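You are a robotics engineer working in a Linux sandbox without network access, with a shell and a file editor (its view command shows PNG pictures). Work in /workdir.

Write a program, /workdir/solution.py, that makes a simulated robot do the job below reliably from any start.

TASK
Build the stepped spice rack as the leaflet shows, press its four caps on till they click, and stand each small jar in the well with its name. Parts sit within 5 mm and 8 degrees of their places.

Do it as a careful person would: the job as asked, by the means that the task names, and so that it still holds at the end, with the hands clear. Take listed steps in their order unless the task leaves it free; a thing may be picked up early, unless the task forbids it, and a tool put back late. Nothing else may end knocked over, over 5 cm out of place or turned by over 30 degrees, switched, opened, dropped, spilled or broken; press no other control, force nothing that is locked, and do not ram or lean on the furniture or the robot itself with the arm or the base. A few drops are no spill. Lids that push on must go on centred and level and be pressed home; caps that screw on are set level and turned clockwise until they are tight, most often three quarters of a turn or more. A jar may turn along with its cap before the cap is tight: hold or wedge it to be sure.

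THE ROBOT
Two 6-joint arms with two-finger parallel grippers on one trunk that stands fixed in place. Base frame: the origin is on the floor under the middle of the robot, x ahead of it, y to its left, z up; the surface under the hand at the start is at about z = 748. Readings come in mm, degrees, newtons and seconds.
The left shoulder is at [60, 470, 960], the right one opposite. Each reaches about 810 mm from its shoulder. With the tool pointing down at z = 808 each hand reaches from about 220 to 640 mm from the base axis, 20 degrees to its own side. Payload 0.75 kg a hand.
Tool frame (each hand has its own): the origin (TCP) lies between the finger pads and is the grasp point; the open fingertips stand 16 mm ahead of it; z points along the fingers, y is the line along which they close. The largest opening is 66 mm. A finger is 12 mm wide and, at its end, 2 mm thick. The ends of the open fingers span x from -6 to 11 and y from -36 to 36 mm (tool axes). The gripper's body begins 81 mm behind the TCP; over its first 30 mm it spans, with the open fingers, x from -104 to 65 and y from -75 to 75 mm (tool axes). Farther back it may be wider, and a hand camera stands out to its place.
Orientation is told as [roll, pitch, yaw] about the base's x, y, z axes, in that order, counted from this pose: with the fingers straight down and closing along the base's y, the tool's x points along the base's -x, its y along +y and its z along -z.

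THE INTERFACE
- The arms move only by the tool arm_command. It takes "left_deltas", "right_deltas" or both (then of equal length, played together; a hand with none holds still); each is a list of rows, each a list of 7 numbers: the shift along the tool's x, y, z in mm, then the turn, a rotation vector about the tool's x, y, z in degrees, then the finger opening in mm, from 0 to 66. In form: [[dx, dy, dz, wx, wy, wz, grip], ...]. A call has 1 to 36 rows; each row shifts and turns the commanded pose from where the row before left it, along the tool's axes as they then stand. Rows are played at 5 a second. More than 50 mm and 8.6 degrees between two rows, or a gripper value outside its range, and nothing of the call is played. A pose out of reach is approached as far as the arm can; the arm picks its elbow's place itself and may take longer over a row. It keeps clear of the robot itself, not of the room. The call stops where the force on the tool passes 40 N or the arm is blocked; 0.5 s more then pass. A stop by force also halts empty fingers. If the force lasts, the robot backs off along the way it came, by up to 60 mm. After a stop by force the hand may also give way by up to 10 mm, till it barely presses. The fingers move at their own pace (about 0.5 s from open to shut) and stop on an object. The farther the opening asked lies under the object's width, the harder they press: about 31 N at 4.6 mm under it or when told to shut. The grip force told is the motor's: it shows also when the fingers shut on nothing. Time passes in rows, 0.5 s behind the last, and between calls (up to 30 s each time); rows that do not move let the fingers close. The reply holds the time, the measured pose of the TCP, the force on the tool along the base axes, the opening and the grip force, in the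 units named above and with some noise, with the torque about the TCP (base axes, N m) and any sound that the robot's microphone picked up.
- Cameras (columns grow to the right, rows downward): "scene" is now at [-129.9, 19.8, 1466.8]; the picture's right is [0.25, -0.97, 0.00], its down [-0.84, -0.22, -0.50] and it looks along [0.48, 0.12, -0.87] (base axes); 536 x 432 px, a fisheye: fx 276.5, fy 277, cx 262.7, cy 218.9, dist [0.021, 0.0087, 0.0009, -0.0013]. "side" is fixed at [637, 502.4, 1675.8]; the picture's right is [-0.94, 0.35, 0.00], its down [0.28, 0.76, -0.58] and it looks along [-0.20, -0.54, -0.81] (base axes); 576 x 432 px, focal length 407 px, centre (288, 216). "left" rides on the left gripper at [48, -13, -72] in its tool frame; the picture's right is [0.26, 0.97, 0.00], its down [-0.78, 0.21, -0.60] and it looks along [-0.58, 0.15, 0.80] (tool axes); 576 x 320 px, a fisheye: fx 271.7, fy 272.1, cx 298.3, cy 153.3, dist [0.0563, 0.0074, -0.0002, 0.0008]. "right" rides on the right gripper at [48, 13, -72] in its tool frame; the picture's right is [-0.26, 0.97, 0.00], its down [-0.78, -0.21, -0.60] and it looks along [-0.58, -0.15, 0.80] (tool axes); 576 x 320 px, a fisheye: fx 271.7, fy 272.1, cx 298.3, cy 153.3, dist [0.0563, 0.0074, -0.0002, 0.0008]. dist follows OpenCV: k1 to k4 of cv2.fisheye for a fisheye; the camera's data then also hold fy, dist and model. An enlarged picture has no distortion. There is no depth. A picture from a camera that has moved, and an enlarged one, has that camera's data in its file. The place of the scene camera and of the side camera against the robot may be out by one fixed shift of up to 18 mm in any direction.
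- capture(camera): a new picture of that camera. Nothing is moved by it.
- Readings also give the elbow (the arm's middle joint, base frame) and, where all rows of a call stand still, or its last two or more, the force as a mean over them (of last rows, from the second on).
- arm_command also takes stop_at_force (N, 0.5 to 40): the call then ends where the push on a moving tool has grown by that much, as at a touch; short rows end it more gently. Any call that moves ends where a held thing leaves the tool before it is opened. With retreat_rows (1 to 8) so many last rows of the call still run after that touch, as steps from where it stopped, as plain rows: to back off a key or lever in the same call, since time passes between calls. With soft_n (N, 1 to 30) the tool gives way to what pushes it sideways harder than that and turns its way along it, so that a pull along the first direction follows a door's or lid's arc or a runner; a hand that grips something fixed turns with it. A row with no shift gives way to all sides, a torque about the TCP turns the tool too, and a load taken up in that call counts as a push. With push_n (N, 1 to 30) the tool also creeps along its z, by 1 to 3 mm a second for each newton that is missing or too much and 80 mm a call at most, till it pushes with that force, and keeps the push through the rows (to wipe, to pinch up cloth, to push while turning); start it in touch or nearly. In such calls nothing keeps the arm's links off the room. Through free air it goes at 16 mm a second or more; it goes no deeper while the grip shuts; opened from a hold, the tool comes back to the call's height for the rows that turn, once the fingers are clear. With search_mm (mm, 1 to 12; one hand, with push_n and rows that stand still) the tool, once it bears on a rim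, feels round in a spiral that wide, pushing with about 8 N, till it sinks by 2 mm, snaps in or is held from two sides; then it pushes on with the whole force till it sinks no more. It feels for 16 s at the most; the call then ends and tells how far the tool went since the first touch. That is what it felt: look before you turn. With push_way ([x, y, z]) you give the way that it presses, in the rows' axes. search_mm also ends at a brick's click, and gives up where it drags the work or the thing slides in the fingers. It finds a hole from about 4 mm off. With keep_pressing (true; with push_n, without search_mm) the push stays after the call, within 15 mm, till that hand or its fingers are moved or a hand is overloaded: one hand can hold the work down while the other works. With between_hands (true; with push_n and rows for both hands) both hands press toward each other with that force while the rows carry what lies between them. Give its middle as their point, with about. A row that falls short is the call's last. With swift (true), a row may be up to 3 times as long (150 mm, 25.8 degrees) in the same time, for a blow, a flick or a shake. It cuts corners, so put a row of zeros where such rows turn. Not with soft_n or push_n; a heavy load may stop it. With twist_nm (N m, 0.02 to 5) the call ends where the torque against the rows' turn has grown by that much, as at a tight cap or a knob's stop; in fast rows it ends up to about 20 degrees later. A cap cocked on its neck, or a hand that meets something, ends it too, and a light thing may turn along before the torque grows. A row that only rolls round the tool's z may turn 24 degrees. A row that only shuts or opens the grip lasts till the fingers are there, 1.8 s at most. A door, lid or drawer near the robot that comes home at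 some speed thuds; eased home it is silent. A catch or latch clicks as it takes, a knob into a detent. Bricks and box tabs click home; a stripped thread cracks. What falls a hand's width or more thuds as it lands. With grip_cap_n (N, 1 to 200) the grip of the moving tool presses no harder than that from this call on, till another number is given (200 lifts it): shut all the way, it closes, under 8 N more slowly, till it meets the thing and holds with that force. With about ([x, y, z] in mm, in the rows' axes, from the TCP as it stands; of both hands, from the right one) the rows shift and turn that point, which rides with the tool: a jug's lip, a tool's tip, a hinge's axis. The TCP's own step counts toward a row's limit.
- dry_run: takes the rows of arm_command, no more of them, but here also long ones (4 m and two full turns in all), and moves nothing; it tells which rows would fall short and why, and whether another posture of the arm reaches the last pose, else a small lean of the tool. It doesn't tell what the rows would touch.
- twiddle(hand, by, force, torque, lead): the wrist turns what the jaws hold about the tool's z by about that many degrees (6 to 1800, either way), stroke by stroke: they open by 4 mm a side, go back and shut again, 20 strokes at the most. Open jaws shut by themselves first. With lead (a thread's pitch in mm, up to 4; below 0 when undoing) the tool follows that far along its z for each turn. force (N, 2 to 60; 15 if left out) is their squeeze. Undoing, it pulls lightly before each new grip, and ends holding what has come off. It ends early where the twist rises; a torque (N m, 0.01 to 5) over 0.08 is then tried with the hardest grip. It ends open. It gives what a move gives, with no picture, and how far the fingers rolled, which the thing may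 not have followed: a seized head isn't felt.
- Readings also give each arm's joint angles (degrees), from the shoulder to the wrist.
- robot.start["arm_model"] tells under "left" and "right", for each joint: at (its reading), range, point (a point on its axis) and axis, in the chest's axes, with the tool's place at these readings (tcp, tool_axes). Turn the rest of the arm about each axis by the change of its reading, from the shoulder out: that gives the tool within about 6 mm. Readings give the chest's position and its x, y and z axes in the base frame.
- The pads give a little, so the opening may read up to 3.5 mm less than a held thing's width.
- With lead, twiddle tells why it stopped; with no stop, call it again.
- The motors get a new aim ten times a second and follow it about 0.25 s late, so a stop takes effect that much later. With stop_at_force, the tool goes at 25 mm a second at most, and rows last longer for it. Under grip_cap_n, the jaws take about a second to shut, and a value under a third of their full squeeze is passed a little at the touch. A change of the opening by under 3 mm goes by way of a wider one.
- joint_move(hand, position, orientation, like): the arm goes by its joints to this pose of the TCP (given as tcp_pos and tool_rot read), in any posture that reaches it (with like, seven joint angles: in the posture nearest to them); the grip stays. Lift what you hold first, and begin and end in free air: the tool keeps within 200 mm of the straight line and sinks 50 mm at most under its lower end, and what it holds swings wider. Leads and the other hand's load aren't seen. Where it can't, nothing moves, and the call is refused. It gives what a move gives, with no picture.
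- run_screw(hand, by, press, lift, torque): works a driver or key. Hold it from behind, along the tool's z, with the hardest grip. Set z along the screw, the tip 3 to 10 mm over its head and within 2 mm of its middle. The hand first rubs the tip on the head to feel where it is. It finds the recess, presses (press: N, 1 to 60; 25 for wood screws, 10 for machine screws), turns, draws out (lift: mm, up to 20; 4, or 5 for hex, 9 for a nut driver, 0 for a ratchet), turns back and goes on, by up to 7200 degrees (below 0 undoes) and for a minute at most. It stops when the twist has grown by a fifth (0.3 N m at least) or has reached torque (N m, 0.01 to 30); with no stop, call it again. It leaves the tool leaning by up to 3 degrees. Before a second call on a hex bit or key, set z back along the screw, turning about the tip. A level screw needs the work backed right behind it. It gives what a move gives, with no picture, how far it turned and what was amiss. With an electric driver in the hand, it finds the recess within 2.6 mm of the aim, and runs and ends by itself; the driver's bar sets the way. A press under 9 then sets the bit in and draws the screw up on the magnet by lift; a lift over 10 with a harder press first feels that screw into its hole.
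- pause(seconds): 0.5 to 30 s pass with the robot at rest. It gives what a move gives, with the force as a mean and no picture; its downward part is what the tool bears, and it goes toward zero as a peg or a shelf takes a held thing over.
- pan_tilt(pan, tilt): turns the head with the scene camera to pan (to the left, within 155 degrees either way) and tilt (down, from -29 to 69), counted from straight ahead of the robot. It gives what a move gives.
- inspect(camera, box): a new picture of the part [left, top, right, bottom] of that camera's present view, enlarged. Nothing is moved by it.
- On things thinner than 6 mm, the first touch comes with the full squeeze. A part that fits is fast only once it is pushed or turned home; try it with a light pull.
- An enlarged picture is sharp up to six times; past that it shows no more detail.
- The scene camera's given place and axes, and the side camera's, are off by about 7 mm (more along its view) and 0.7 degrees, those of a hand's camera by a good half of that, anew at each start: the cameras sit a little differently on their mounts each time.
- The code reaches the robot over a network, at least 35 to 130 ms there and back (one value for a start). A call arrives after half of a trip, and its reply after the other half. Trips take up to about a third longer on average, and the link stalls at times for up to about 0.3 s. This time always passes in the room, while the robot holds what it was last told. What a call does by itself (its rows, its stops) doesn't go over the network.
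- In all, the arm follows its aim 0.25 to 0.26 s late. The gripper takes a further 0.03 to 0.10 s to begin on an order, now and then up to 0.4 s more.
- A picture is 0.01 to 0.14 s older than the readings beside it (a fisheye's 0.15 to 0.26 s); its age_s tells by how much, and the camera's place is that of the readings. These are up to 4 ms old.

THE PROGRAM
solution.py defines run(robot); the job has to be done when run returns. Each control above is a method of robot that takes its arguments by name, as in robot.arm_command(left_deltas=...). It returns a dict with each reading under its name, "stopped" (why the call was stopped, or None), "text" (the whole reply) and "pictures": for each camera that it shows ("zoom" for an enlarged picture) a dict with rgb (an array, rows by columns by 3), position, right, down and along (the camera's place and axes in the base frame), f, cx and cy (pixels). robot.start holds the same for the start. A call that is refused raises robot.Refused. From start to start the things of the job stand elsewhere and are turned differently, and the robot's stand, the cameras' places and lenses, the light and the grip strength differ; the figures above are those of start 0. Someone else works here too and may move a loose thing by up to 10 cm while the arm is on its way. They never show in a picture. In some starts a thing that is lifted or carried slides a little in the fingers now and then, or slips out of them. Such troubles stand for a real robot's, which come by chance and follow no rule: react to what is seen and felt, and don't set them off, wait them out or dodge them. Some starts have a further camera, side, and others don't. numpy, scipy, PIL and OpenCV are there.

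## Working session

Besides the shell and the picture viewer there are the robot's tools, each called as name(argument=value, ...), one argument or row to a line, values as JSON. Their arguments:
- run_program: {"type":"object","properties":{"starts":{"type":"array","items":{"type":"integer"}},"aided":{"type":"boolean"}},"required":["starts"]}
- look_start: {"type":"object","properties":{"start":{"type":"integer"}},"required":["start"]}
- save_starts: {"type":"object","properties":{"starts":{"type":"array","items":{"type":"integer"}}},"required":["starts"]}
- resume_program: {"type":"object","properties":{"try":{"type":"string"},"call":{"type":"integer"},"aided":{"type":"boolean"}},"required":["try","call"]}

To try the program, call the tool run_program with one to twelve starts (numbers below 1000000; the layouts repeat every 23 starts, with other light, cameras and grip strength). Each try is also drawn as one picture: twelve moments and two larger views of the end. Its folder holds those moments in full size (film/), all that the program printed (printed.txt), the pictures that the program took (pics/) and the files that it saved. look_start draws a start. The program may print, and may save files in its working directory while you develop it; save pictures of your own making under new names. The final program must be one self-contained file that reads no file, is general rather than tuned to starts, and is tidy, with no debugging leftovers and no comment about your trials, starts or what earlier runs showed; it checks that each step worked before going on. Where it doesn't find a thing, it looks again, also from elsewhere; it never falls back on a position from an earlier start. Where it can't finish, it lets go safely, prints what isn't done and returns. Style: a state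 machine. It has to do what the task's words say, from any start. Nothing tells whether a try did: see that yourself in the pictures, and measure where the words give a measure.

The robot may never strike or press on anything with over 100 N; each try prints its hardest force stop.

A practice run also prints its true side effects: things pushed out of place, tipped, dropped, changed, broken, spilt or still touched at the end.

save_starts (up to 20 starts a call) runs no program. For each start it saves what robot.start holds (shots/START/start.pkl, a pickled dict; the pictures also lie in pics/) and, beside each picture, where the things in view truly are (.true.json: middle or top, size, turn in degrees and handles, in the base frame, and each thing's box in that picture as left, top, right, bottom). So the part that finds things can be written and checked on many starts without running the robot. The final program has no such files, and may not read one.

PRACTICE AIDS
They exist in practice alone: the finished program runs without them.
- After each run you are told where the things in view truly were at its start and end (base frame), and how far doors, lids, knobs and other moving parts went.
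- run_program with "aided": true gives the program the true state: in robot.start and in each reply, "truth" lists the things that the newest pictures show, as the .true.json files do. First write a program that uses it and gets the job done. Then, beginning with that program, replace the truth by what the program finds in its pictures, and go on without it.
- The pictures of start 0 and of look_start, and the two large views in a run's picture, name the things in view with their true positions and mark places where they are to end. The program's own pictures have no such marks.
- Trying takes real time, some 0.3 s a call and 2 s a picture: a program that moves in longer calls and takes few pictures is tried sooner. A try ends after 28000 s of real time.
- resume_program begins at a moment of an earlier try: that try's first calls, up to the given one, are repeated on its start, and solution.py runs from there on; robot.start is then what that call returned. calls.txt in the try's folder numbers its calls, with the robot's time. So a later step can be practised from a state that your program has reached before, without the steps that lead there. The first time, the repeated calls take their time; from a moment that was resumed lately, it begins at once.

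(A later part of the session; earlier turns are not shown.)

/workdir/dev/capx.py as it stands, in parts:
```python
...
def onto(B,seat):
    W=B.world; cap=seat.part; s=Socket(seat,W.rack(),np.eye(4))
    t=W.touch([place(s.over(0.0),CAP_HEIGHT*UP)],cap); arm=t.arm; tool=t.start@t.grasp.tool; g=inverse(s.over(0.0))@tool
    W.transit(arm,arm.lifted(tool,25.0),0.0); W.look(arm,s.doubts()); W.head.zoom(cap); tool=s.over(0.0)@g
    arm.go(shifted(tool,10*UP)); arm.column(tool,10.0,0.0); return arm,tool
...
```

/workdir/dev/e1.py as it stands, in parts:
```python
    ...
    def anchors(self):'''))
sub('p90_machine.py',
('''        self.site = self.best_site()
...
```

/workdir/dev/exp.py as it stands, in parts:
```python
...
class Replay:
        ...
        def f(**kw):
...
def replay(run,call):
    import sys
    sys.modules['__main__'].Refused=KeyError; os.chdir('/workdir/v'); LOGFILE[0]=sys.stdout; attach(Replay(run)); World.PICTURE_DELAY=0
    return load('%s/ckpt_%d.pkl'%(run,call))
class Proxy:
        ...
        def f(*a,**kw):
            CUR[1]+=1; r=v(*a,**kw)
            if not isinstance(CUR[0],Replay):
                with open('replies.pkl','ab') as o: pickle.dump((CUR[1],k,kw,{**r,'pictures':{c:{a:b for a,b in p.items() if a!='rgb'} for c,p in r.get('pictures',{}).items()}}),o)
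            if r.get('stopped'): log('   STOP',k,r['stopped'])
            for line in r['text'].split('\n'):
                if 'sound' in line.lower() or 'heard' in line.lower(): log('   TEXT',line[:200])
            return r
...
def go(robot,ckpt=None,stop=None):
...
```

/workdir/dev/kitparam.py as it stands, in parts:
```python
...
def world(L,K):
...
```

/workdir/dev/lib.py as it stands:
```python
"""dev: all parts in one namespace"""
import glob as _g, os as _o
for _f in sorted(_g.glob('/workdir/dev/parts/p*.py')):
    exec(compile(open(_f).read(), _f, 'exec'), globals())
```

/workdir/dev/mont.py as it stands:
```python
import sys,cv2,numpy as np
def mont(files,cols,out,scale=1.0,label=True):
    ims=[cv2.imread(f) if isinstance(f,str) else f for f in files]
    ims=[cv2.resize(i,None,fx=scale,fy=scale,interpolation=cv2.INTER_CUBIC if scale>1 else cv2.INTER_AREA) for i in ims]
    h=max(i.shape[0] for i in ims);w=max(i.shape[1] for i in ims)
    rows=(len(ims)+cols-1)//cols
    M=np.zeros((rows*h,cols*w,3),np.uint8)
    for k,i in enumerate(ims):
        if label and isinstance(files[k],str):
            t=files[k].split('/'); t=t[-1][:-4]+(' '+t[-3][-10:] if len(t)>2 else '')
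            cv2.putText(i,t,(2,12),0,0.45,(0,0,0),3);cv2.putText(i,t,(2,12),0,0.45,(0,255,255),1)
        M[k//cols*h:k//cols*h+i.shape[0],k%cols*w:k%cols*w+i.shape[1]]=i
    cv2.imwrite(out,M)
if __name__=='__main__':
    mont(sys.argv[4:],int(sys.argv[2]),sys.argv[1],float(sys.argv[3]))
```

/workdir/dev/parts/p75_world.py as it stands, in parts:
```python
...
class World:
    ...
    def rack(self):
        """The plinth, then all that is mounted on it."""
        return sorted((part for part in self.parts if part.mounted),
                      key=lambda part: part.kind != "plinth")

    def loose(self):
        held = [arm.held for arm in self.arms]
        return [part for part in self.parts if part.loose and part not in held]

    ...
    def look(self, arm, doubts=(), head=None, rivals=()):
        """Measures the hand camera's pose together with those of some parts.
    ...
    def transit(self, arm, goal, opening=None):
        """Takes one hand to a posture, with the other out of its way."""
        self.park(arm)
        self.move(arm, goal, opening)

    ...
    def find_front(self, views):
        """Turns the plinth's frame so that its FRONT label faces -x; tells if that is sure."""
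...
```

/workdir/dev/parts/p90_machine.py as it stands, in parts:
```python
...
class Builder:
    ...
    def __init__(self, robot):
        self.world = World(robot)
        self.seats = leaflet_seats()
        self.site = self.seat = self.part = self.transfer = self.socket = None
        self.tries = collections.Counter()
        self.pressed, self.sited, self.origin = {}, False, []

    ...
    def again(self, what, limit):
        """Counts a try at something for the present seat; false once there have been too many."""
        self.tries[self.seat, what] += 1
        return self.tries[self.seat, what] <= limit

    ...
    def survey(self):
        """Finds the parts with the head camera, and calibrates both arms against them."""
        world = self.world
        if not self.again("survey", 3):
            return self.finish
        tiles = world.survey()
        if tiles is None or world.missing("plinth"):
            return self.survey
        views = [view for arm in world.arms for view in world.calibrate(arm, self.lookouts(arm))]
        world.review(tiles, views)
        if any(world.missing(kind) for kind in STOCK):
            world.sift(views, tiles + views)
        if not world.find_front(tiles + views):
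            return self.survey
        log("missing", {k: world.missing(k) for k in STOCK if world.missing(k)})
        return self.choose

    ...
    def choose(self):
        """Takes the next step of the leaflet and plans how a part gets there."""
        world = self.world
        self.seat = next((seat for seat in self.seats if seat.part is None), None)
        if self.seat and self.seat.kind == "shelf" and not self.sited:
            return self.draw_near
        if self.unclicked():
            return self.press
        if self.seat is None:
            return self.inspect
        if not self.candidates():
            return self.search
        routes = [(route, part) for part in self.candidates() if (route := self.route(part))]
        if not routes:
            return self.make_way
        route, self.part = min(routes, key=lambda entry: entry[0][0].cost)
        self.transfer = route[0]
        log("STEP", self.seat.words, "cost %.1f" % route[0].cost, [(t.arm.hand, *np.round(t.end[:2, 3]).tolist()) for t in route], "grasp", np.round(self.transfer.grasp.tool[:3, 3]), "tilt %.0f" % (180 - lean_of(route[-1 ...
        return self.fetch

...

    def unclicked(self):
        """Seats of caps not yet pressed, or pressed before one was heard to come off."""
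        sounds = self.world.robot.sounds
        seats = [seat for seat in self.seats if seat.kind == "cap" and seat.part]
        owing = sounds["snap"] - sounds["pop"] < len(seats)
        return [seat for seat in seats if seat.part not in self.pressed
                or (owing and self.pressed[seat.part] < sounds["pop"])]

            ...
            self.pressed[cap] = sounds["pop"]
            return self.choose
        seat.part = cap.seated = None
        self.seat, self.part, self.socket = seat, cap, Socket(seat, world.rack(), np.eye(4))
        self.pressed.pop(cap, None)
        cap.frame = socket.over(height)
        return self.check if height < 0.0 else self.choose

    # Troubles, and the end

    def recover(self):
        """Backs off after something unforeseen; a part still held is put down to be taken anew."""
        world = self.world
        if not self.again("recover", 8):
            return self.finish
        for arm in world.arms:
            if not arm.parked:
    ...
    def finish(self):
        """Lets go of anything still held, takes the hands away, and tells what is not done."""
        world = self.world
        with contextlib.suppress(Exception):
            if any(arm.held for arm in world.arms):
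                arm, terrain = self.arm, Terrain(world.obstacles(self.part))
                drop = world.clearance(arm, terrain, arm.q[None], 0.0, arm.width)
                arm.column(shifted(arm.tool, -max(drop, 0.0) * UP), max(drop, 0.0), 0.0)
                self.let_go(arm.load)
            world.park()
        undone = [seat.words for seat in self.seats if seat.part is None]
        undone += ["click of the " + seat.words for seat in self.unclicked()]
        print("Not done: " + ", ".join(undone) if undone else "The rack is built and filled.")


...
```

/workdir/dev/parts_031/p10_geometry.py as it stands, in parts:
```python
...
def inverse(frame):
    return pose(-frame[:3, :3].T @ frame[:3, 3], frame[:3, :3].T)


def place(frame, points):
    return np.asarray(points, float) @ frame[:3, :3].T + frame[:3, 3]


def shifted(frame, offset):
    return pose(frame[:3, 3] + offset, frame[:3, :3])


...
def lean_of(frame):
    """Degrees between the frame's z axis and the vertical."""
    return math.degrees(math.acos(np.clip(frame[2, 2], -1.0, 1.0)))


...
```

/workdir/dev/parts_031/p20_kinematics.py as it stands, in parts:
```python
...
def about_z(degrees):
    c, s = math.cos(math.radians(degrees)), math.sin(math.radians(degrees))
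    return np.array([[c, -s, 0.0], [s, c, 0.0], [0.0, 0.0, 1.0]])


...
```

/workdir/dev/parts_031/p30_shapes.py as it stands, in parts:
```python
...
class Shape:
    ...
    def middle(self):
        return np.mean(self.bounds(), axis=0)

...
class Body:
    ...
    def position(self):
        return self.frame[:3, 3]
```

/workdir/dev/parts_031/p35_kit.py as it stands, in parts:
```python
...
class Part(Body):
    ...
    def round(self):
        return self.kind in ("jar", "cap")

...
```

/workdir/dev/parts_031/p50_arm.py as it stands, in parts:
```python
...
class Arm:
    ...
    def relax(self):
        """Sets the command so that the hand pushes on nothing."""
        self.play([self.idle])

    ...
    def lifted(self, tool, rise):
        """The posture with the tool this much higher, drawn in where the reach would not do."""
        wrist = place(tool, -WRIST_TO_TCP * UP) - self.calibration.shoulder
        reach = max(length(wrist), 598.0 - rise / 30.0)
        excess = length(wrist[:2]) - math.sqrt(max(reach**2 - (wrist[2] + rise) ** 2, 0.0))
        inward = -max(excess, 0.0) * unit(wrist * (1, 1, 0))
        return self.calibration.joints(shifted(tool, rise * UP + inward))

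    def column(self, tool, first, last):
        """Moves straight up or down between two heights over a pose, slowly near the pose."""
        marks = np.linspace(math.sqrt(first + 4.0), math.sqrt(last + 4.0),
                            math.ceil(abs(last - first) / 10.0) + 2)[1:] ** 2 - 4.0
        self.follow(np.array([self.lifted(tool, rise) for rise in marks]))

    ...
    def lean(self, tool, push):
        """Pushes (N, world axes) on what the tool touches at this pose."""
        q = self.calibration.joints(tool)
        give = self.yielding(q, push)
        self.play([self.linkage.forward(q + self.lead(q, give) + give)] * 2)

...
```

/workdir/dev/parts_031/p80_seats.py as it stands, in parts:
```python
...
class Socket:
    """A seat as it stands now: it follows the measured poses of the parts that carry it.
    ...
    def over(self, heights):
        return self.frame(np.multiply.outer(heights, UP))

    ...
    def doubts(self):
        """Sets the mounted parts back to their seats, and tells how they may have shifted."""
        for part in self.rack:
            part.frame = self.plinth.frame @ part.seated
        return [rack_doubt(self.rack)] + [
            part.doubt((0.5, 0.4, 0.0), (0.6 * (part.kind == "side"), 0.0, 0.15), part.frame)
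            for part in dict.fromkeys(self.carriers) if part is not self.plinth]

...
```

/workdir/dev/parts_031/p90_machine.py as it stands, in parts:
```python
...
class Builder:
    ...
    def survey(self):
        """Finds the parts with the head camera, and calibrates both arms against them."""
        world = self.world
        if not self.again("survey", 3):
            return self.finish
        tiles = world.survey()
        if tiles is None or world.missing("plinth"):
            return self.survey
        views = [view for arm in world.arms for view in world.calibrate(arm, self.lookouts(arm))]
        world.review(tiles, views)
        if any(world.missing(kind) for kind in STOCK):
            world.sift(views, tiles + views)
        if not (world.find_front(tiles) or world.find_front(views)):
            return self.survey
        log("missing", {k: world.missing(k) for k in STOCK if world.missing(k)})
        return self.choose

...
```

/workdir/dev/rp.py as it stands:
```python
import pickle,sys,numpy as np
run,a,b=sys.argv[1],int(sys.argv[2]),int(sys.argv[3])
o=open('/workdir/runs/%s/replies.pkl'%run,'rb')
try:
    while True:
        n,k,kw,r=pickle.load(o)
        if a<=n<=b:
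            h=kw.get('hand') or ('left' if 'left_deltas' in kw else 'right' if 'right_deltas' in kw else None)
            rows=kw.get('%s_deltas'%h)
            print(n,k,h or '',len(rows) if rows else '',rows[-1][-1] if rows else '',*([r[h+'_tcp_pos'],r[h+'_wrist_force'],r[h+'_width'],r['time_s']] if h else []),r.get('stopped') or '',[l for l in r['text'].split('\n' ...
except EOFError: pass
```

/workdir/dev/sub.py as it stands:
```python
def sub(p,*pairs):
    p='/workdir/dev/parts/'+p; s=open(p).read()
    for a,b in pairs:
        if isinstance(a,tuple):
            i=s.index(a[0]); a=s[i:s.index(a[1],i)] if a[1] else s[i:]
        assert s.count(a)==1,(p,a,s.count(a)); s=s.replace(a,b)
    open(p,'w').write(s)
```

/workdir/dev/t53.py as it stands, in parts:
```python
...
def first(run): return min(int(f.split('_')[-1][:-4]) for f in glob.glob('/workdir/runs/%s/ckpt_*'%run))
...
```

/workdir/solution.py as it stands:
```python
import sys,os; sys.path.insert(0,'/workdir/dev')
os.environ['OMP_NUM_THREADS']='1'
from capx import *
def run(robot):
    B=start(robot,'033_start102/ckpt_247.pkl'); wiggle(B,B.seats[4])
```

resume_program(
  try="033_start102",
  call=247,
)

```text
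start 102: the program ran to its end; ended at 522 s after 24 calls; force stops 0; side effects: none; picture: runs/035_start102/film.png
truly, at the start (base frame, mm): spice rack plinth middle [543.0, -62.0, 770.0], turned -90.0 degrees; stepped side middle [378.0, 29.0, 822.0], turned 180.0 degrees; stepped side middle [377.0, -151.0, 822.0], turned 180.0 degrees; small salt jar middle [368.0, -388.0, 795.0], turned -179.0 degrees; small paprika jar middle [498.0, -265.0, 795.0], turned 106.0 degrees; small dill jar middle [320.0, -478.0, 795.0], turned -116.0 degrees; small turmeric jar middle [502.0, -350.0, 795.0], turned -167.0 degrees; small pepper jar middle [322.0, -67.0, 795.0], turned -101.0 degrees; light jar shelf middle [484.0, 209.0, 767.0], turned 0.0 degrees; small cinnamon jar middle [471.0, -430.0, 795.0], turned -145.0 degrees; small poppy jar middle [673.0, -337.0, 783.0], turned -93.0 degrees; small curry jar middle [403.0, -295.0, 795.0], turned 105.0 degrees; small sumac jar middle [550.0, -435.0, 795.0], turned -155.0 degrees; small rose jar middle [545.0, -561.0, 768.0], turned 176.0 degrees; dark jar shelf middle [548.0, 365.0, 767.0], turned 22.0 degrees; notched rail middle [484.0, 142.0, 770.0], turned 0.0 degrees
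truly, at the end (base frame, mm): spice rack plinth middle [548.0, -66.0, 770.0], turned -91.0 degrees; stepped side middle [551.0, 79.0, 830.0], turned -91.0 degrees; stepped side middle [546.0, -211.0, 830.0], turned -91.0 degrees; small salt jar middle [368.0, -388.0, 795.0], turned -179.0 degrees; small paprika jar middle [498.0, -265.0, 795.0], turned 106.0 degrees; small dill jar middle [320.0, -478.0, 795.0], turned -116.0 degrees; small turmeric jar middle [502.0, -351.0, 795.0], turned -167.0 degrees; small pepper jar middle [323.0, -67.0, 795.0], turned -101.0 degrees; light jar shelf middle [507.0, -65.0, 805.0], turned -91.0 degrees; small cinnamon jar middle [471.0, -430.0, 795.0], turned -145.0 degrees; small poppy jar middle [673.0, -337.0, 783.0], turned -93.0 degrees; small curry jar middle [403.0, -295.0, 795.0], turned 105.0 degrees; small sumac jar middle [550.0, -435.0, 795.0], turned -155.0 degrees; small rose jar middle [545.0, -561.0, 768.0], turned 176.0 degrees; dark jar shelf middle [569.0, -67.0, 853.0], turned -91.0 degrees; notched rail middle [427.0, -86.0, 770.0], turned -89.0 degrees
```

```bash
cd /workdir; cat runs/035_start102/log.txt | cut -c1-150
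```

```text
   look 60 sup 0.86 168 | plinth 0.86 88 w0.82 (0.3 -0.3 0 0 0 0.1) | side 0.83 29 w0.81 (-0.9 0.2 0 -0.2 0 -0.1) | cam (0.2 0.3 -0.1 -0.1 0.1 0)
wiggle 8 0 0 [ 0.75  0.96 -0.75]
wiggle 8 1.5 0 [-0.46  1.66 -0.3 ]
wiggle 8 1.5 90 [-0.81  1.87 -0.14]
wiggle 8 1.5 180 [ 0.74  0.86 -0.25]
wiggle 8 1.5 270 [ 1.21  0.06 -0.27]
wiggle 8 3 0 [ 0.04  1.86 -0.3 ]
wiggle 8 3 90 [-1.89  3.67  0.01]
wiggle 8 3 180 [-0.38  0.85 -0.26]
wiggle 8 3 270 [ 1.25 -0.96 -0.09]
   TEXT heard: snap
wiggle 14 3 0 [ 0.13  1.16 -0.7 ]
wiggle 14 3 90 [-1.51  2.97 -0.69]
wiggle 14 3 180 [-0.92  0.53 -0.62]
wiggle 14 3 270 [-0.19 -0.28 -0.8 ]
wiggle 14 5 0 [ 0.32  0.96 -0.72]
wiggle 14 5 90 [-2.83  5.09 -1.09]
wiggle 14 5 180 [-2.02  1.62 -1.19]
wiggle 14 5 270 [ 2.   -1.37 -1.07]
```

```bash
cd /workdir/dev; cat >> capx.py <<'E'
def repress(B,seat):
    arm,tool0=onto(B,seat)
    for off in ((0,0,0),(0,0,0),(0,-3,0),(3,0,0),(-3,0,0),(0,3,0)):
        tool=shifted(tool0,off); arm.go(shifted(tool,6*UP)); arm.column(tool,6.0,0.0)
        for force in (8,14,20,26):
            arm.lean(tool,-force*UP); log('press',off,force,(arm.tool-tool0)[:3,3])
        arm.relax(); arm.column(tool,0.0,6.0)
        if B.world.robot.sounds['snap']: break
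    arm.column(tool,6.0,30.0)
E
sed -i 's/wiggle(B,B.seats\[4\])/repress(B,B.seats[4])/' ../solution.py
```

```text
(no output)
```

resume_program(
  try="033_start102",
  call=247,
)

```text
start 102: the program ran to its end; ended at 528 s after 30 calls; force stops 0; side effects: none; picture: runs/036_start102/film.png
truly, at the start (base frame, mm): spice rack plinth middle [543.0, -62.0, 770.0], turned -90.0 degrees; stepped side middle [378.0, 29.0, 822.0], turned 180.0 degrees; stepped side middle [377.0, -151.0, 822.0], turned 180.0 degrees; small salt jar middle [368.0, -388.0, 795.0], turned -179.0 degrees; small paprika jar middle [498.0, -265.0, 795.0], turned 106.0 degrees; small dill jar middle [320.0, -478.0, 795.0], turned -116.0 degrees; small turmeric jar middle [502.0, -350.0, 795.0], turned -167.0 degrees; small pepper jar middle [322.0, -67.0, 795.0], turned -101.0 degrees; light jar shelf middle [484.0, 209.0, 767.0], turned 0.0 degrees; small cinnamon jar middle [471.0, -430.0, 795.0], turned -145.0 degrees; small poppy jar middle [673.0, -337.0, 783.0], turned -93.0 degrees; small curry jar middle [403.0, -295.0, 795.0], turned 105.0 degrees; small sumac jar middle [550.0, -435.0, 795.0], turned -155.0 degrees; small rose jar middle [545.0, -561.0, 768.0], turned 176.0 degrees; dark jar shelf middle [548.0, 365.0, 767.0], turned 22.0 degrees; notched rail middle [484.0, 142.0, 770.0], turned 0.0 degrees
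truly, at the end (base frame, mm): spice rack plinth middle [545.0, -62.0, 770.0], turned -90.0 degrees; stepped side middle [546.0, 83.0, 830.0], turned -90.0 degrees; stepped side middle [544.0, -207.0, 830.0], turned -90.0 degrees; small salt jar middle [368.0, -388.0, 795.0], turned -179.0 degrees; small paprika jar middle [498.0, -265.0, 795.0], turned 106.0 degrees; small dill jar middle [320.0, -478.0, 795.0], turned -116.0 degrees; small turmeric jar middle [502.0, -350.0, 795.0], turned -167.0 degrees; small pepper jar middle [322.0, -67.0, 795.0], turned -101.0 degrees; light jar shelf middle [504.0, -62.0, 805.0], turned -90.0 degrees; small cinnamon jar middle [471.0, -430.0, 795.0], turned -145.0 degrees; small poppy jar middle [673.0, -337.0, 783.0], turned -93.0 degrees; small curry jar middle [403.0, -295.0, 795.0], turned 105.0 degrees; small sumac jar middle [550.0, -435.0, 795.0], turned -155.0 degrees; small rose jar middle [545.0, -561.0, 768.0], turned 176.0 degrees; dark jar shelf middle [566.0, -62.0, 853.0], turned -91.0 degrees; notched rail middle [427.0, -86.0, 770.0], turned -89.0 degrees
```

```bash
cd /workdir; cat runs/036_start102/log.txt | cut -c1-150; python dev/rp.py 033_start102 226 247
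```

```text
   look 60 sup 0.86 168 | plinth 0.86 88 w0.82 (0.3 -0.3 0 0 0 0.1) | side 0.83 29 w0.81 (-0.9 0.2 0 -0.2 0 -0.1) | cam (0.2 0.3 -0.1 -0.1 0.1 0)
press (0, 0, 0) 8 [ 0.53  0.26 -0.25]
press (0, 0, 0) 14 [ 0.44  0.57 -0.46]
press (0, 0, 0) 20 [ 0.43  0.66 -0.57]
press (0, 0, 0) 26 [ 0.43  0.76 -0.57]
press (0, 0, 0) 8 [ 0.94  2.26 -0.51]
press (0, 0, 0) 14 [ 0.63  2.45 -0.64]
press (0, 0, 0) 20 [ 0.83  2.56 -0.64]
press (0, 0, 0) 26 [ 0.74  2.66 -0.74]
press (0, -3, 0) 8 [-0.25 -3.16  0.19]
   TEXT heard: snap
press (0, -3, 0) 14 [-0.27 -2.47 -0.76]
press (0, -3, 0) 20 [-0.37 -2.37 -0.76]
press (0, -3, 0) 26 [-0.36 -2.17 -0.77]
226 arm_command right 1 0.0 [383.9, -487.2, 780.1] [-4.7, 2.1, 3.8] 16.8 460.7  
227 arm_command right 4 0.0 [383.5, -487.2, 808.4] [6.0, -1.6, -7.1] 16.8 462.1  
228 arm_command right 27 0.0 [496.9, 82.8, 866.0] [-1.0, -0.7, 4.7] 16.8 468.7  
229 capture     
230 joint_move right   [495.7, 81.7, 844.1] [-0.1, 1.8, 3.0] 16.8 470.6  
231 joint_move right   [497.8, 80.8, 844.4] [3.8, 8.3, -6.4] 16.8 471.4  
232 arm_command right 7 0.0 [496.7, 81.3, 834.3] [-5.8, -10.4, 6.4] 16.8 473.4  
233 capture     
234 arm_command right 1 34.0 [496.2, 82.0, 832.6] [-5.3, -10.0, 4.7] 33.9 475.3  
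235 arm_command right 5 34.0 [497.9, 81.4, 868.5] [1.7, 2.3, -6.7] 33.9 476.9  
236 capture     
237 arm_command right 33 34.0 [149.9, -721.8, 1098.6] [3.5, -7.9, 3.3] 33.9 484.9  
238 arm_command left 26 0.0 [502.9, 90.3, 866.4] [2.3, -2.0, 4.2] 0.0 490.8  
239 capture     
240 joint_move left   [504.8, 94.0, 852.2] [2.1, -2.0, 4.2] 0.0 492.3  
241 arm_command left 2 0.0 [504.7, 94.5, 843.2] [-1.4, 0.6, 5.1] 0.0 493.3  
242 arm_command left 2 0.0 [505.0, 95.3, 842.1] [-2.9, 2.5, 8.7] 0.0 494.3  
243 arm_command left 2 0.0 [505.0, 95.5, 842.0] [-3.6, 3.7, 14.9] 0.0 495.3  
244 arm_command left 2 0.0 [505.0, 95.6, 841.9] [-0.2, 1.4, 19.6] 0.0 496.2  
245 arm_command left 2 0.0 [505.0, 95.7, 841.9] [-1.3, 2.2, 23.0] 0.0 497.2  
246 arm_command left 1 0.0 [505.1, 95.2, 842.1] [-3.3, 3.2, 1.2] 0.0 498.0  
247 arm_command left 4 0.0 [503.4, 92.9, 870.7] [1.2, -1.4, -6.1] 0.0 499.5  
```

```bash
cd /workdir/dev; python - <<'E'
from sub import sub
sub('p90_machine.py',('if not world.find_front(tiles + views):','if not (world.find_front(tiles) or world.find_front(views)):'),
('self.pressed, self.sited, self.origin = {}, False, []','self.pressed, self.sited, self.origin = set(), False, []'),
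('''        if self.unclicked():
            return self.press
''','''        if self.unclicked() and self.tries["press"] < 30:
            return self.press
'''),
(('    def unclicked(self):','    # Troubles, and the end'),'''    def capped(self):
        return [seat for seat in reversed(self.seats) if seat.kind == "cap" and seat.part]

    def clicks_owed(self):
        """How many of the caps that are on have not clicked, or were heard to come off again."""
        sounds = self.world.robot.sounds
        return len(self.capped()) - sounds["snap"] + sounds["pop"]

    def unclicked(self):
        """Seats of the caps not yet pressed; while a click is owed, of all, the least tried first."""
        if self.clicks_owed() <= 0:
            return [seat for seat in self.capped() if seat.part not in self.pressed]
        pops = self.world.robot.sounds["pop"]
        return sorted(self.capped(), key=lambda seat: self.tries[seat, "press", pops])

    def press(self):
        """Presses a cap with shut fingertips till it clicks; a cocked one needs it off its middle."""
        world, seat, owed = self.world, self.unclicked()[0], self.clicks_owed()
        cap, socket = seat.part, Socket(seat, world.rack(), np.eye(4))
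        turn = seat, "press", world.robot.sounds["pop"]
        self.tries.update(["press", turn])
        self.transfer = world.touch([place(socket.over(0.0), CAP_HEIGHT * UP)], cap)
        if not self.transfer:
            return self.choose
        log("PRESS", seat.words, self.arm.hand, "%.1f" % self.transfer.cost, owed)
        arm, tool = self.arm, self.transfer.start @ self.transfer.grasp.tool
        touch = inverse(socket.over(0.0)) @ tool
        world.transit(arm, arm.lifted(tool, 25.0), 0.0)
        fit = world.look(arm, socket.doubts())
        if not fit or world.rack() in fit.doubted:
            return self.recover
        around = [about_z(45.0 * self.tries[turn] + angle)[:, 0] for angle in (45, 225, 135, 315)]
        for aside in 2.8 * np.array([np.zeros(3), *around]):
            tool = shifted(socket.over(0.0) @ touch, aside)
            height = self.bear_down(tool, owed)
            clicked = self.clicks_owed() < owed
            if clicked or owed <= 0 or not -6.0 < height < 4.5:
                break
        arm.column(tool, 8.0, 30.0)
        if clicked or -6.0 < height < 4.5:
            self.pressed.add(cap)
            self.tries[turn] += 2 * clicked
            return self.choose
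        seat.part = cap.seated = None
        self.seat, self.part, self.socket = seat, cap, Socket(seat, world.rack(), np.eye(4))
        self.pressed.discard(cap)
        cap.frame = socket.over(height)
        return self.check if height < 0.0 else self.choose

    def bear_down(self, tool, owed):
        """Pushes down harder and harder until a click; tells how far over the pose the hand was."""
        arm = self.arm
        arm.go(shifted(tool, 8.0 * UP))
        arm.column(tool, 8.0, 0.0)
        for force in self.PRESSING:
            arm.lean(tool, -force * UP)
            height = (arm.tool - tool)[2, 3]
            log("  press", force, (arm.tool - tool)[:3, 3], arm.force)
            if self.clicks_owed() < owed or height < -6.0:
                break
        arm.relax()
        arm.column(tool, 0.0, 8.0)
        return height

'''),
('''        undone += ["click of the " + seat.words for seat in self.unclicked()]
''','''        undone += ["click of a cap"] * self.clicks_owed()
'''))
E
grep -an 'cap' ../runs/033_start111/log.txt | grep -av 'rival' | sed -n '1,60p' | cut -c1-200 | grep -a 'STEP\|look' | head -40
```

```text
214:STEP left cap of the light shelf cost 12.0 [('right', 389.0, -6.0), ('left', 506.0, 211.0)] grasp [ 2.  0. 23.] tilt 10
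225:   look 45 sup 0.84 129 | cap 0.50 8 w0.36 (0.1 0 -0.1 0 0 0) | cam (-0.5 0.1 -0.7 -0.3 -0.1 0.1)
230:STEP left cap of the light shelf cost 7.2 [('left', 508.0, 211.0)] grasp [-4.  0. 22.] tilt 40
232:   look 46 sup 0.83 185 | cap 0.88 23 w0.78 (-0.1 -1.8 -0.7 0 0 0) | cam (1.4 0.4 -1.5 -0.4 0.3 0.2)
235:   look 47 sup 0.83 161 | cap 0.90 27 w0.78 (-0.2 0.3 0.3 0 0 0) | cam (-0.3 0.5 -0.2 0 -0.1 0)
240:   look 48 sup 0.85 197 | cap 0.95 19 w0.81 (-0.2 0 0.5 0.1 -0.8 0) | plinth 0.82 121 w0.68 (-0.5 0.1 0 0 0 -0.1) | side 0.62 10 w0.50 (1.1 0.3 0 -0.2 0 0) | cam (0.3 0.6 -0.1 0.2 0.1 -0.1)
243:   look 49 sup 0.93 178 | cap 0.90 18 w0.84 (0 -0.2 0 -0.6 -0.1 0) | plinth 0.92 100 w0.91 (-0.5 0.2 0 0 0 -0.3) | side 1.00 1 w1.00 (0 -0.3 0 0.3 0 0) | cam (0.2 0.1 0.3 0 0.1 0)
246:   look 50 sup 0.88 234 | cap 0.96 25 w0.88 (0.9 0.1 0.9 0.2 -0.4 0) | plinth 0.87 138 w0.73 (0.3 0.2 0 0 0 0.2) | side 0.89 33 w0.80 (0.1 -0.1 0 0.1 0 0.1) | cam (-0.1 0.3 -0.7 0 -0.1 0)
255:STEP right cap of the light shelf cost 6.1 [('right', 541.0, -77.0)] grasp [ 0.  0. 23.] tilt 20
257:   look 52 sup 0.81 158 | cap 0.96 27 w0.92 (-0.5 0.7 -0.6 0 0 0) | cam (0.2 -1.3 0 0.6 0 0)
258:   look 53 sup 0.80 110 | cap 0.97 31 w0.93 (0.3 -0.1 0.1 0 0 0) | cam (0.5 0.1 0.1 0 0 0)
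263:   look 54 sup 0.90 348 | cap 0.94 16 w0.85 (-0.1 0.2 0.2 0 -0.7 0) | plinth 0.94 215 w0.85 (0.7 -0.6 0 0 0 0.1) | side 0.67 8 w0.54 (-0.6 0 0 -0.2 0 0) | cam (0.5 1.0 -0.5 -0.4 0 -0.1)
267:   look 55 sup 0.87 279 | cap 0.89 16 w0.80 (0 -0.1 0 -0.6 -0.1 0) | plinth 0.93 149 w0.86 (-0.1 0.2 0 0 0 0.1) | side 1.00 1 w1.00 (0 -0.2 0 0.3 0 0) | cam (0.1 -0.5 0.2 0 0.1 0)
270:   look 56 sup 0.89 330 | cap 0.93 26 w0.83 (1.1 0.2 0.4 0.2 -0.1 0) | plinth 0.96 195 w0.90 (0 -0.1 0 0 0 -0.1) | side 0.86 19 w0.79 (0.5 0.1 0 0.1 0 0) | cam (-0.1 0.5 -0.5 0 0 0)
279:STEP left cap of the dark shelf cost 14.3 [('left', 571.0, 218.0)] grasp [-6.  0. 21.] tilt 45
282:   look 58 sup 0.82 264 | cap 0.00 0 w1.00 (0 0 0 0 0 0) | cam (0 0.1 -0.2 0 -0.2 0)
287:STEP left cap of the dark shelf cost 14.5 [('left', 571.0, 218.0)] grasp [-6.  0. 21.] tilt 45
290:   look 59 sup 0.81 260 | cap 0.00 0 w1.00 (0 0 0 0 0 0) | cam (0.3 0.1 0.2 0 0.1 0)
295:STEP left cap of the dark shelf cost 14.4 [('left', 571.0, 218.0)] grasp [-6.  0. 21.] tilt 45
298:   look 60 sup 0.81 259 | cap 0.00 0 w1.00 (0 0 0 0 0 0) | cam (-0.1 0.1 -0.1 0 0 0)
304:STEP left cap of the dark shelf cost 15.3 [('right', 388.0, -31.0), ('left', 571.0, 218.0)] grasp [ 4.  0. 22.] tilt 20
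306:   look 62 sup 0.93 57 | cap 0.90 27 w0.79 (0.7 0.1 -0.2 0 0 0) | cam (0.2 0.5 0.8 0.1 -0.1 0)
307:   look 63 sup 0.86 48 | cap 0.83 30 w0.79 (-1.1 0.2 -0.1 0 0 0) | cam (-1.1 -0.1 0 0 0.1 -0.1)
311:   look 64 sup 0.87 90 | cap 1.00 20 w1.00 (0.3 0 1.2 -0.4 0.3 0) | cam (0.3 0 -0.7 -0.1 0 0.2)
312:   look 65 sup 0.79 118 | cap 0.87 26 w0.83 (-1.1 1.6 -0.1 0 0 0) | cam (-0.5 0.3 -0.3 0.4 -0.2 -0.1)
314:STEP left cap of the dark shelf cost 5.9 [('left', 571.0, 218.0)] grasp [ 0.  0. 23.] tilt 20
316:   look 66 sup 0.88 157 | cap 1.00 27 w1.00 (0.7 -1.2 -0.8 0 0 0) | cam (-0.8 0 -0.3 -0.1 0 0.1)
317:   look 67 sup 0.91 146 | cap 0.88 28 w0.83 (-0.5 -0.4 -0.1 0 0 0) | cam (-1.0 -0.4 0 0 -0.1 0.2)
322:   look 68 sup 0.94 129 | cap 0.94 16 w0.81 (-0.1 -0.4 0.6 -0.4 -1.8 0) | plinth 0.92 67 w0.81 (-1.5 0.5 0 0 0 0.1) | side 0.67 8 w0.63 (-0.3 0 0 0 0 0) | cam (0.8 0.3 -0.7 0.2 0 -0.2)
325:   look 69 sup 0.90 119 | cap 0.88 15 w0.70 (-0.1 0.1 0 0.3 0.4 0) | plinth 0.93 75 w0.87 (-0.4 0.9 0 0 0 -0.3) | side 1.00 3 w1.00 (-0.2 -0.2 0 0.5 0.1 0) | cam (0.4 0.1 0 0 0.2 0)
328:   look 70 sup 0.91 154 | cap 0.96 27 w0.91 (1.5 -0.5 0.1 -0.1 -0.4 0) | plinth 0.90 77 w0.77 (0.3 -0.7 0 0 0 0.1) | side 0.77 20 w0.66 (0.7 0.2 0 0.3 0 0.1) | cam (0 0.3 0.1 0 -0.1 0)
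340:STEP right cap of the dark shelf cost 10.1 [('right', 605.0, -69.0)] grasp [-2.  0. 23.] tilt 30
342:   look 72 sup 0.84 265 | cap 0.90 9 w0.73 (-0.3 0.7 0.1 0 0 0) | cam (1.9 -0.6 0.7 -0.4 0.3 -0.1)
345:   look 73 sup 0.91 98 | cap 0.88 28 w0.81 (-0.4 0.2 -0.2 0 0 0) | cam (-0.4 -0.2 -0.7 0.1 0.2 0.1)
351:   look 74 sup 0.91 299 | cap 1.00 18 w1.00 (0.1 0.1 -0.1 -0.2 -0.8 0) | plinth 0.91 232 w0.81 (-0.2 0 0 0 0 -0.2) | side 0.78 14 w0.65 (-0.2 -0.2 0 0.3 0 0) | cam (0.3 0.6 -0.8 -0.1 -0.2 -0.1)
354:   look 75 sup 0.94 243 | cap 1.00 18 w1.00 (-0.3 0 0.3 0.6 -0.4 0) | plinth 0.95 193 w0.93 (0.8 0 0 0 0 0) | side 1.00 4 w1.00 (0.1 -0.2 0 0.2 0 0) | cam (0.3 -0.1 0.2 0 0 -0.1)
358:   look 76 sup 0.93 278 | cap 0.88 23 w0.81 (1.0 0 1.1 0.7 -0.3 0) | plinth 0.95 203 w0.92 (-0.5 -0.1 0 0 0 0) | side 0.95 21 w0.92 (0.8 0 0 0.2 0 0) | cam (-0.3 0.3 -0.2 0 0 0.1)
```

```bash
cd /workdir/dev; sed -n '277,305p' ../runs/033_start111/log.txt | cut -c1-130 | grep -a '^\[' | tr '\n' ' '; python - <<'E'
from exp import *
import glob
for c in sorted(int(f.split('_')[-1][:-4]) for f in glob.glob('/workdir/runs/033_start111/ckpt_*')):
    if c<330:
        B,n=replay('033_start111',c); print(c,n,[(*p.position.round().astype(int).tolist(),round(lean_of(p.frame)),round(getattr(p,'merit',0),2)) for p in B.world.loose() if p.kind=='cap'])
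E
cd ..; python dev/mont.py v/t.png 2 1 runs/033_start111/fit045.jpg runs/033_start111/fit058.jpg
```

```text
[choose call 242 t 453 cpu 73 real 620] [fetch call 242 t 453 cpu 74 real 621] [lose call 245 t 466 cpu 74 real 633] [search call 245 t 466 cpu 74 real 633] [choose call 256 t 474 cpu 77 real 650] [fetch call 256 t 474 cpu 77 real 651] [lose call 258 t 485 cpu 78 real 657] [search call 258 t 485 cpu 78 real 657] [choose call 269 t 493 cpu 81 real 675] [fetch call 269 t 493 cpu 81 real 675] [lose call 271 t 504 cpu 81 real 682] [search call 271 t 504 cpu 81 real 682] [choose call 285 t 528 cpu 88 real 716] [fetch call 285 t 528 cpu 88 real 716] 40 choose [(485, -122, 761, 0, 0.91), (352, -326, 748, 0, 0.9), (360, -413, 748, 0, 0.83), (414, -130, 761, 0, 0.82)]
63 choose [(485, -122, 761, 0, 0.91), (352, -326, 748, 0, 0.9), (360, -413, 748, 0, 0.83), (414, -130, 761, 0, 0.82)]
78 choose [(485, -122, 761, 0, 0.91), (352, -326, 748, 0, 0.9), (360, -413, 748, 0, 0.83), (414, -130, 761, 0, 0.82)]
109 choose [(485, -122, 761, 0, 0.91), (352, -326, 748, 0, 0.9), (360, -413, 748, 0, 0.83), (414, -130, 761, 0, 0.82)]
125 choose [(485, -122, 761, 0, 0.91), (352, -326, 748, 0, 0.9), (360, -413, 748, 0, 0.83), (414, -130, 761, 0, 0.82)]
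146 choose [(485, -122, 761, 0, 0.91), (352, -326, 748, 0, 0.9), (360, -413, 748, 0, 0.83), (414, -130, 761, 0, 0.82)]
160 choose [(485, -122, 761, 0, 0.91), (352, -326, 748, 0, 0.9), (360, -413, 748, 0, 0.83), (414, -130, 761, 0, 0.82)]
182 choose [(485, -122, 761, 0, 0.91), (352, -326, 748, 0, 0.9), (360, -413, 748, 0, 0.83), (414, -130, 761, 0, 0.82)]
185 search [(352, -326, 748, 0, 0.9), (360, -413, 748, 0, 0.83), (414, -130, 761, 0, 0.82)]
196 choose [(352, -326, 748, 0, 0.9), (360, -413, 748, 0, 0.83), (414, -130, 761, 0, 0.82), (410, -97, 760, 0, 0.86)]
210 choose [(352, -326, 748, 0, 0.9), (360, -413, 748, 0, 0.83), (414, -129, 761, 0, 0.82)]
218 choose [(352, -326, 748, 0, 0.9), (360, -413, 748, 0, 0.83), (414, -129, 761, 0, 0.82)]
234 choose [(352, -326, 748, 0, 0.9), (414, -129, 761, 0, 0.82)]
242 choose [(352, -326, 748, 0, 0.9), (414, -129, 761, 0, 0.82)]
245 search [(352, -326, 748, 0, 0.9)]
256 choose [(352, -326, 748, 0, 0.9), (414, -130, 760, 0, 0.73)]
258 search [(352, -326, 748, 0, 0.9)]
269 choose [(352, -326, 748, 0, 0.9), (414, -130, 760, 0, 0.73)]
271 search [(352, -326, 748, 0, 0.9)]
285 choose [(352, -326, 748, 0, 0.9)]
297 choose [(388, -30, 760, 0, 0.9)]
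312 choose []
319 search []
```

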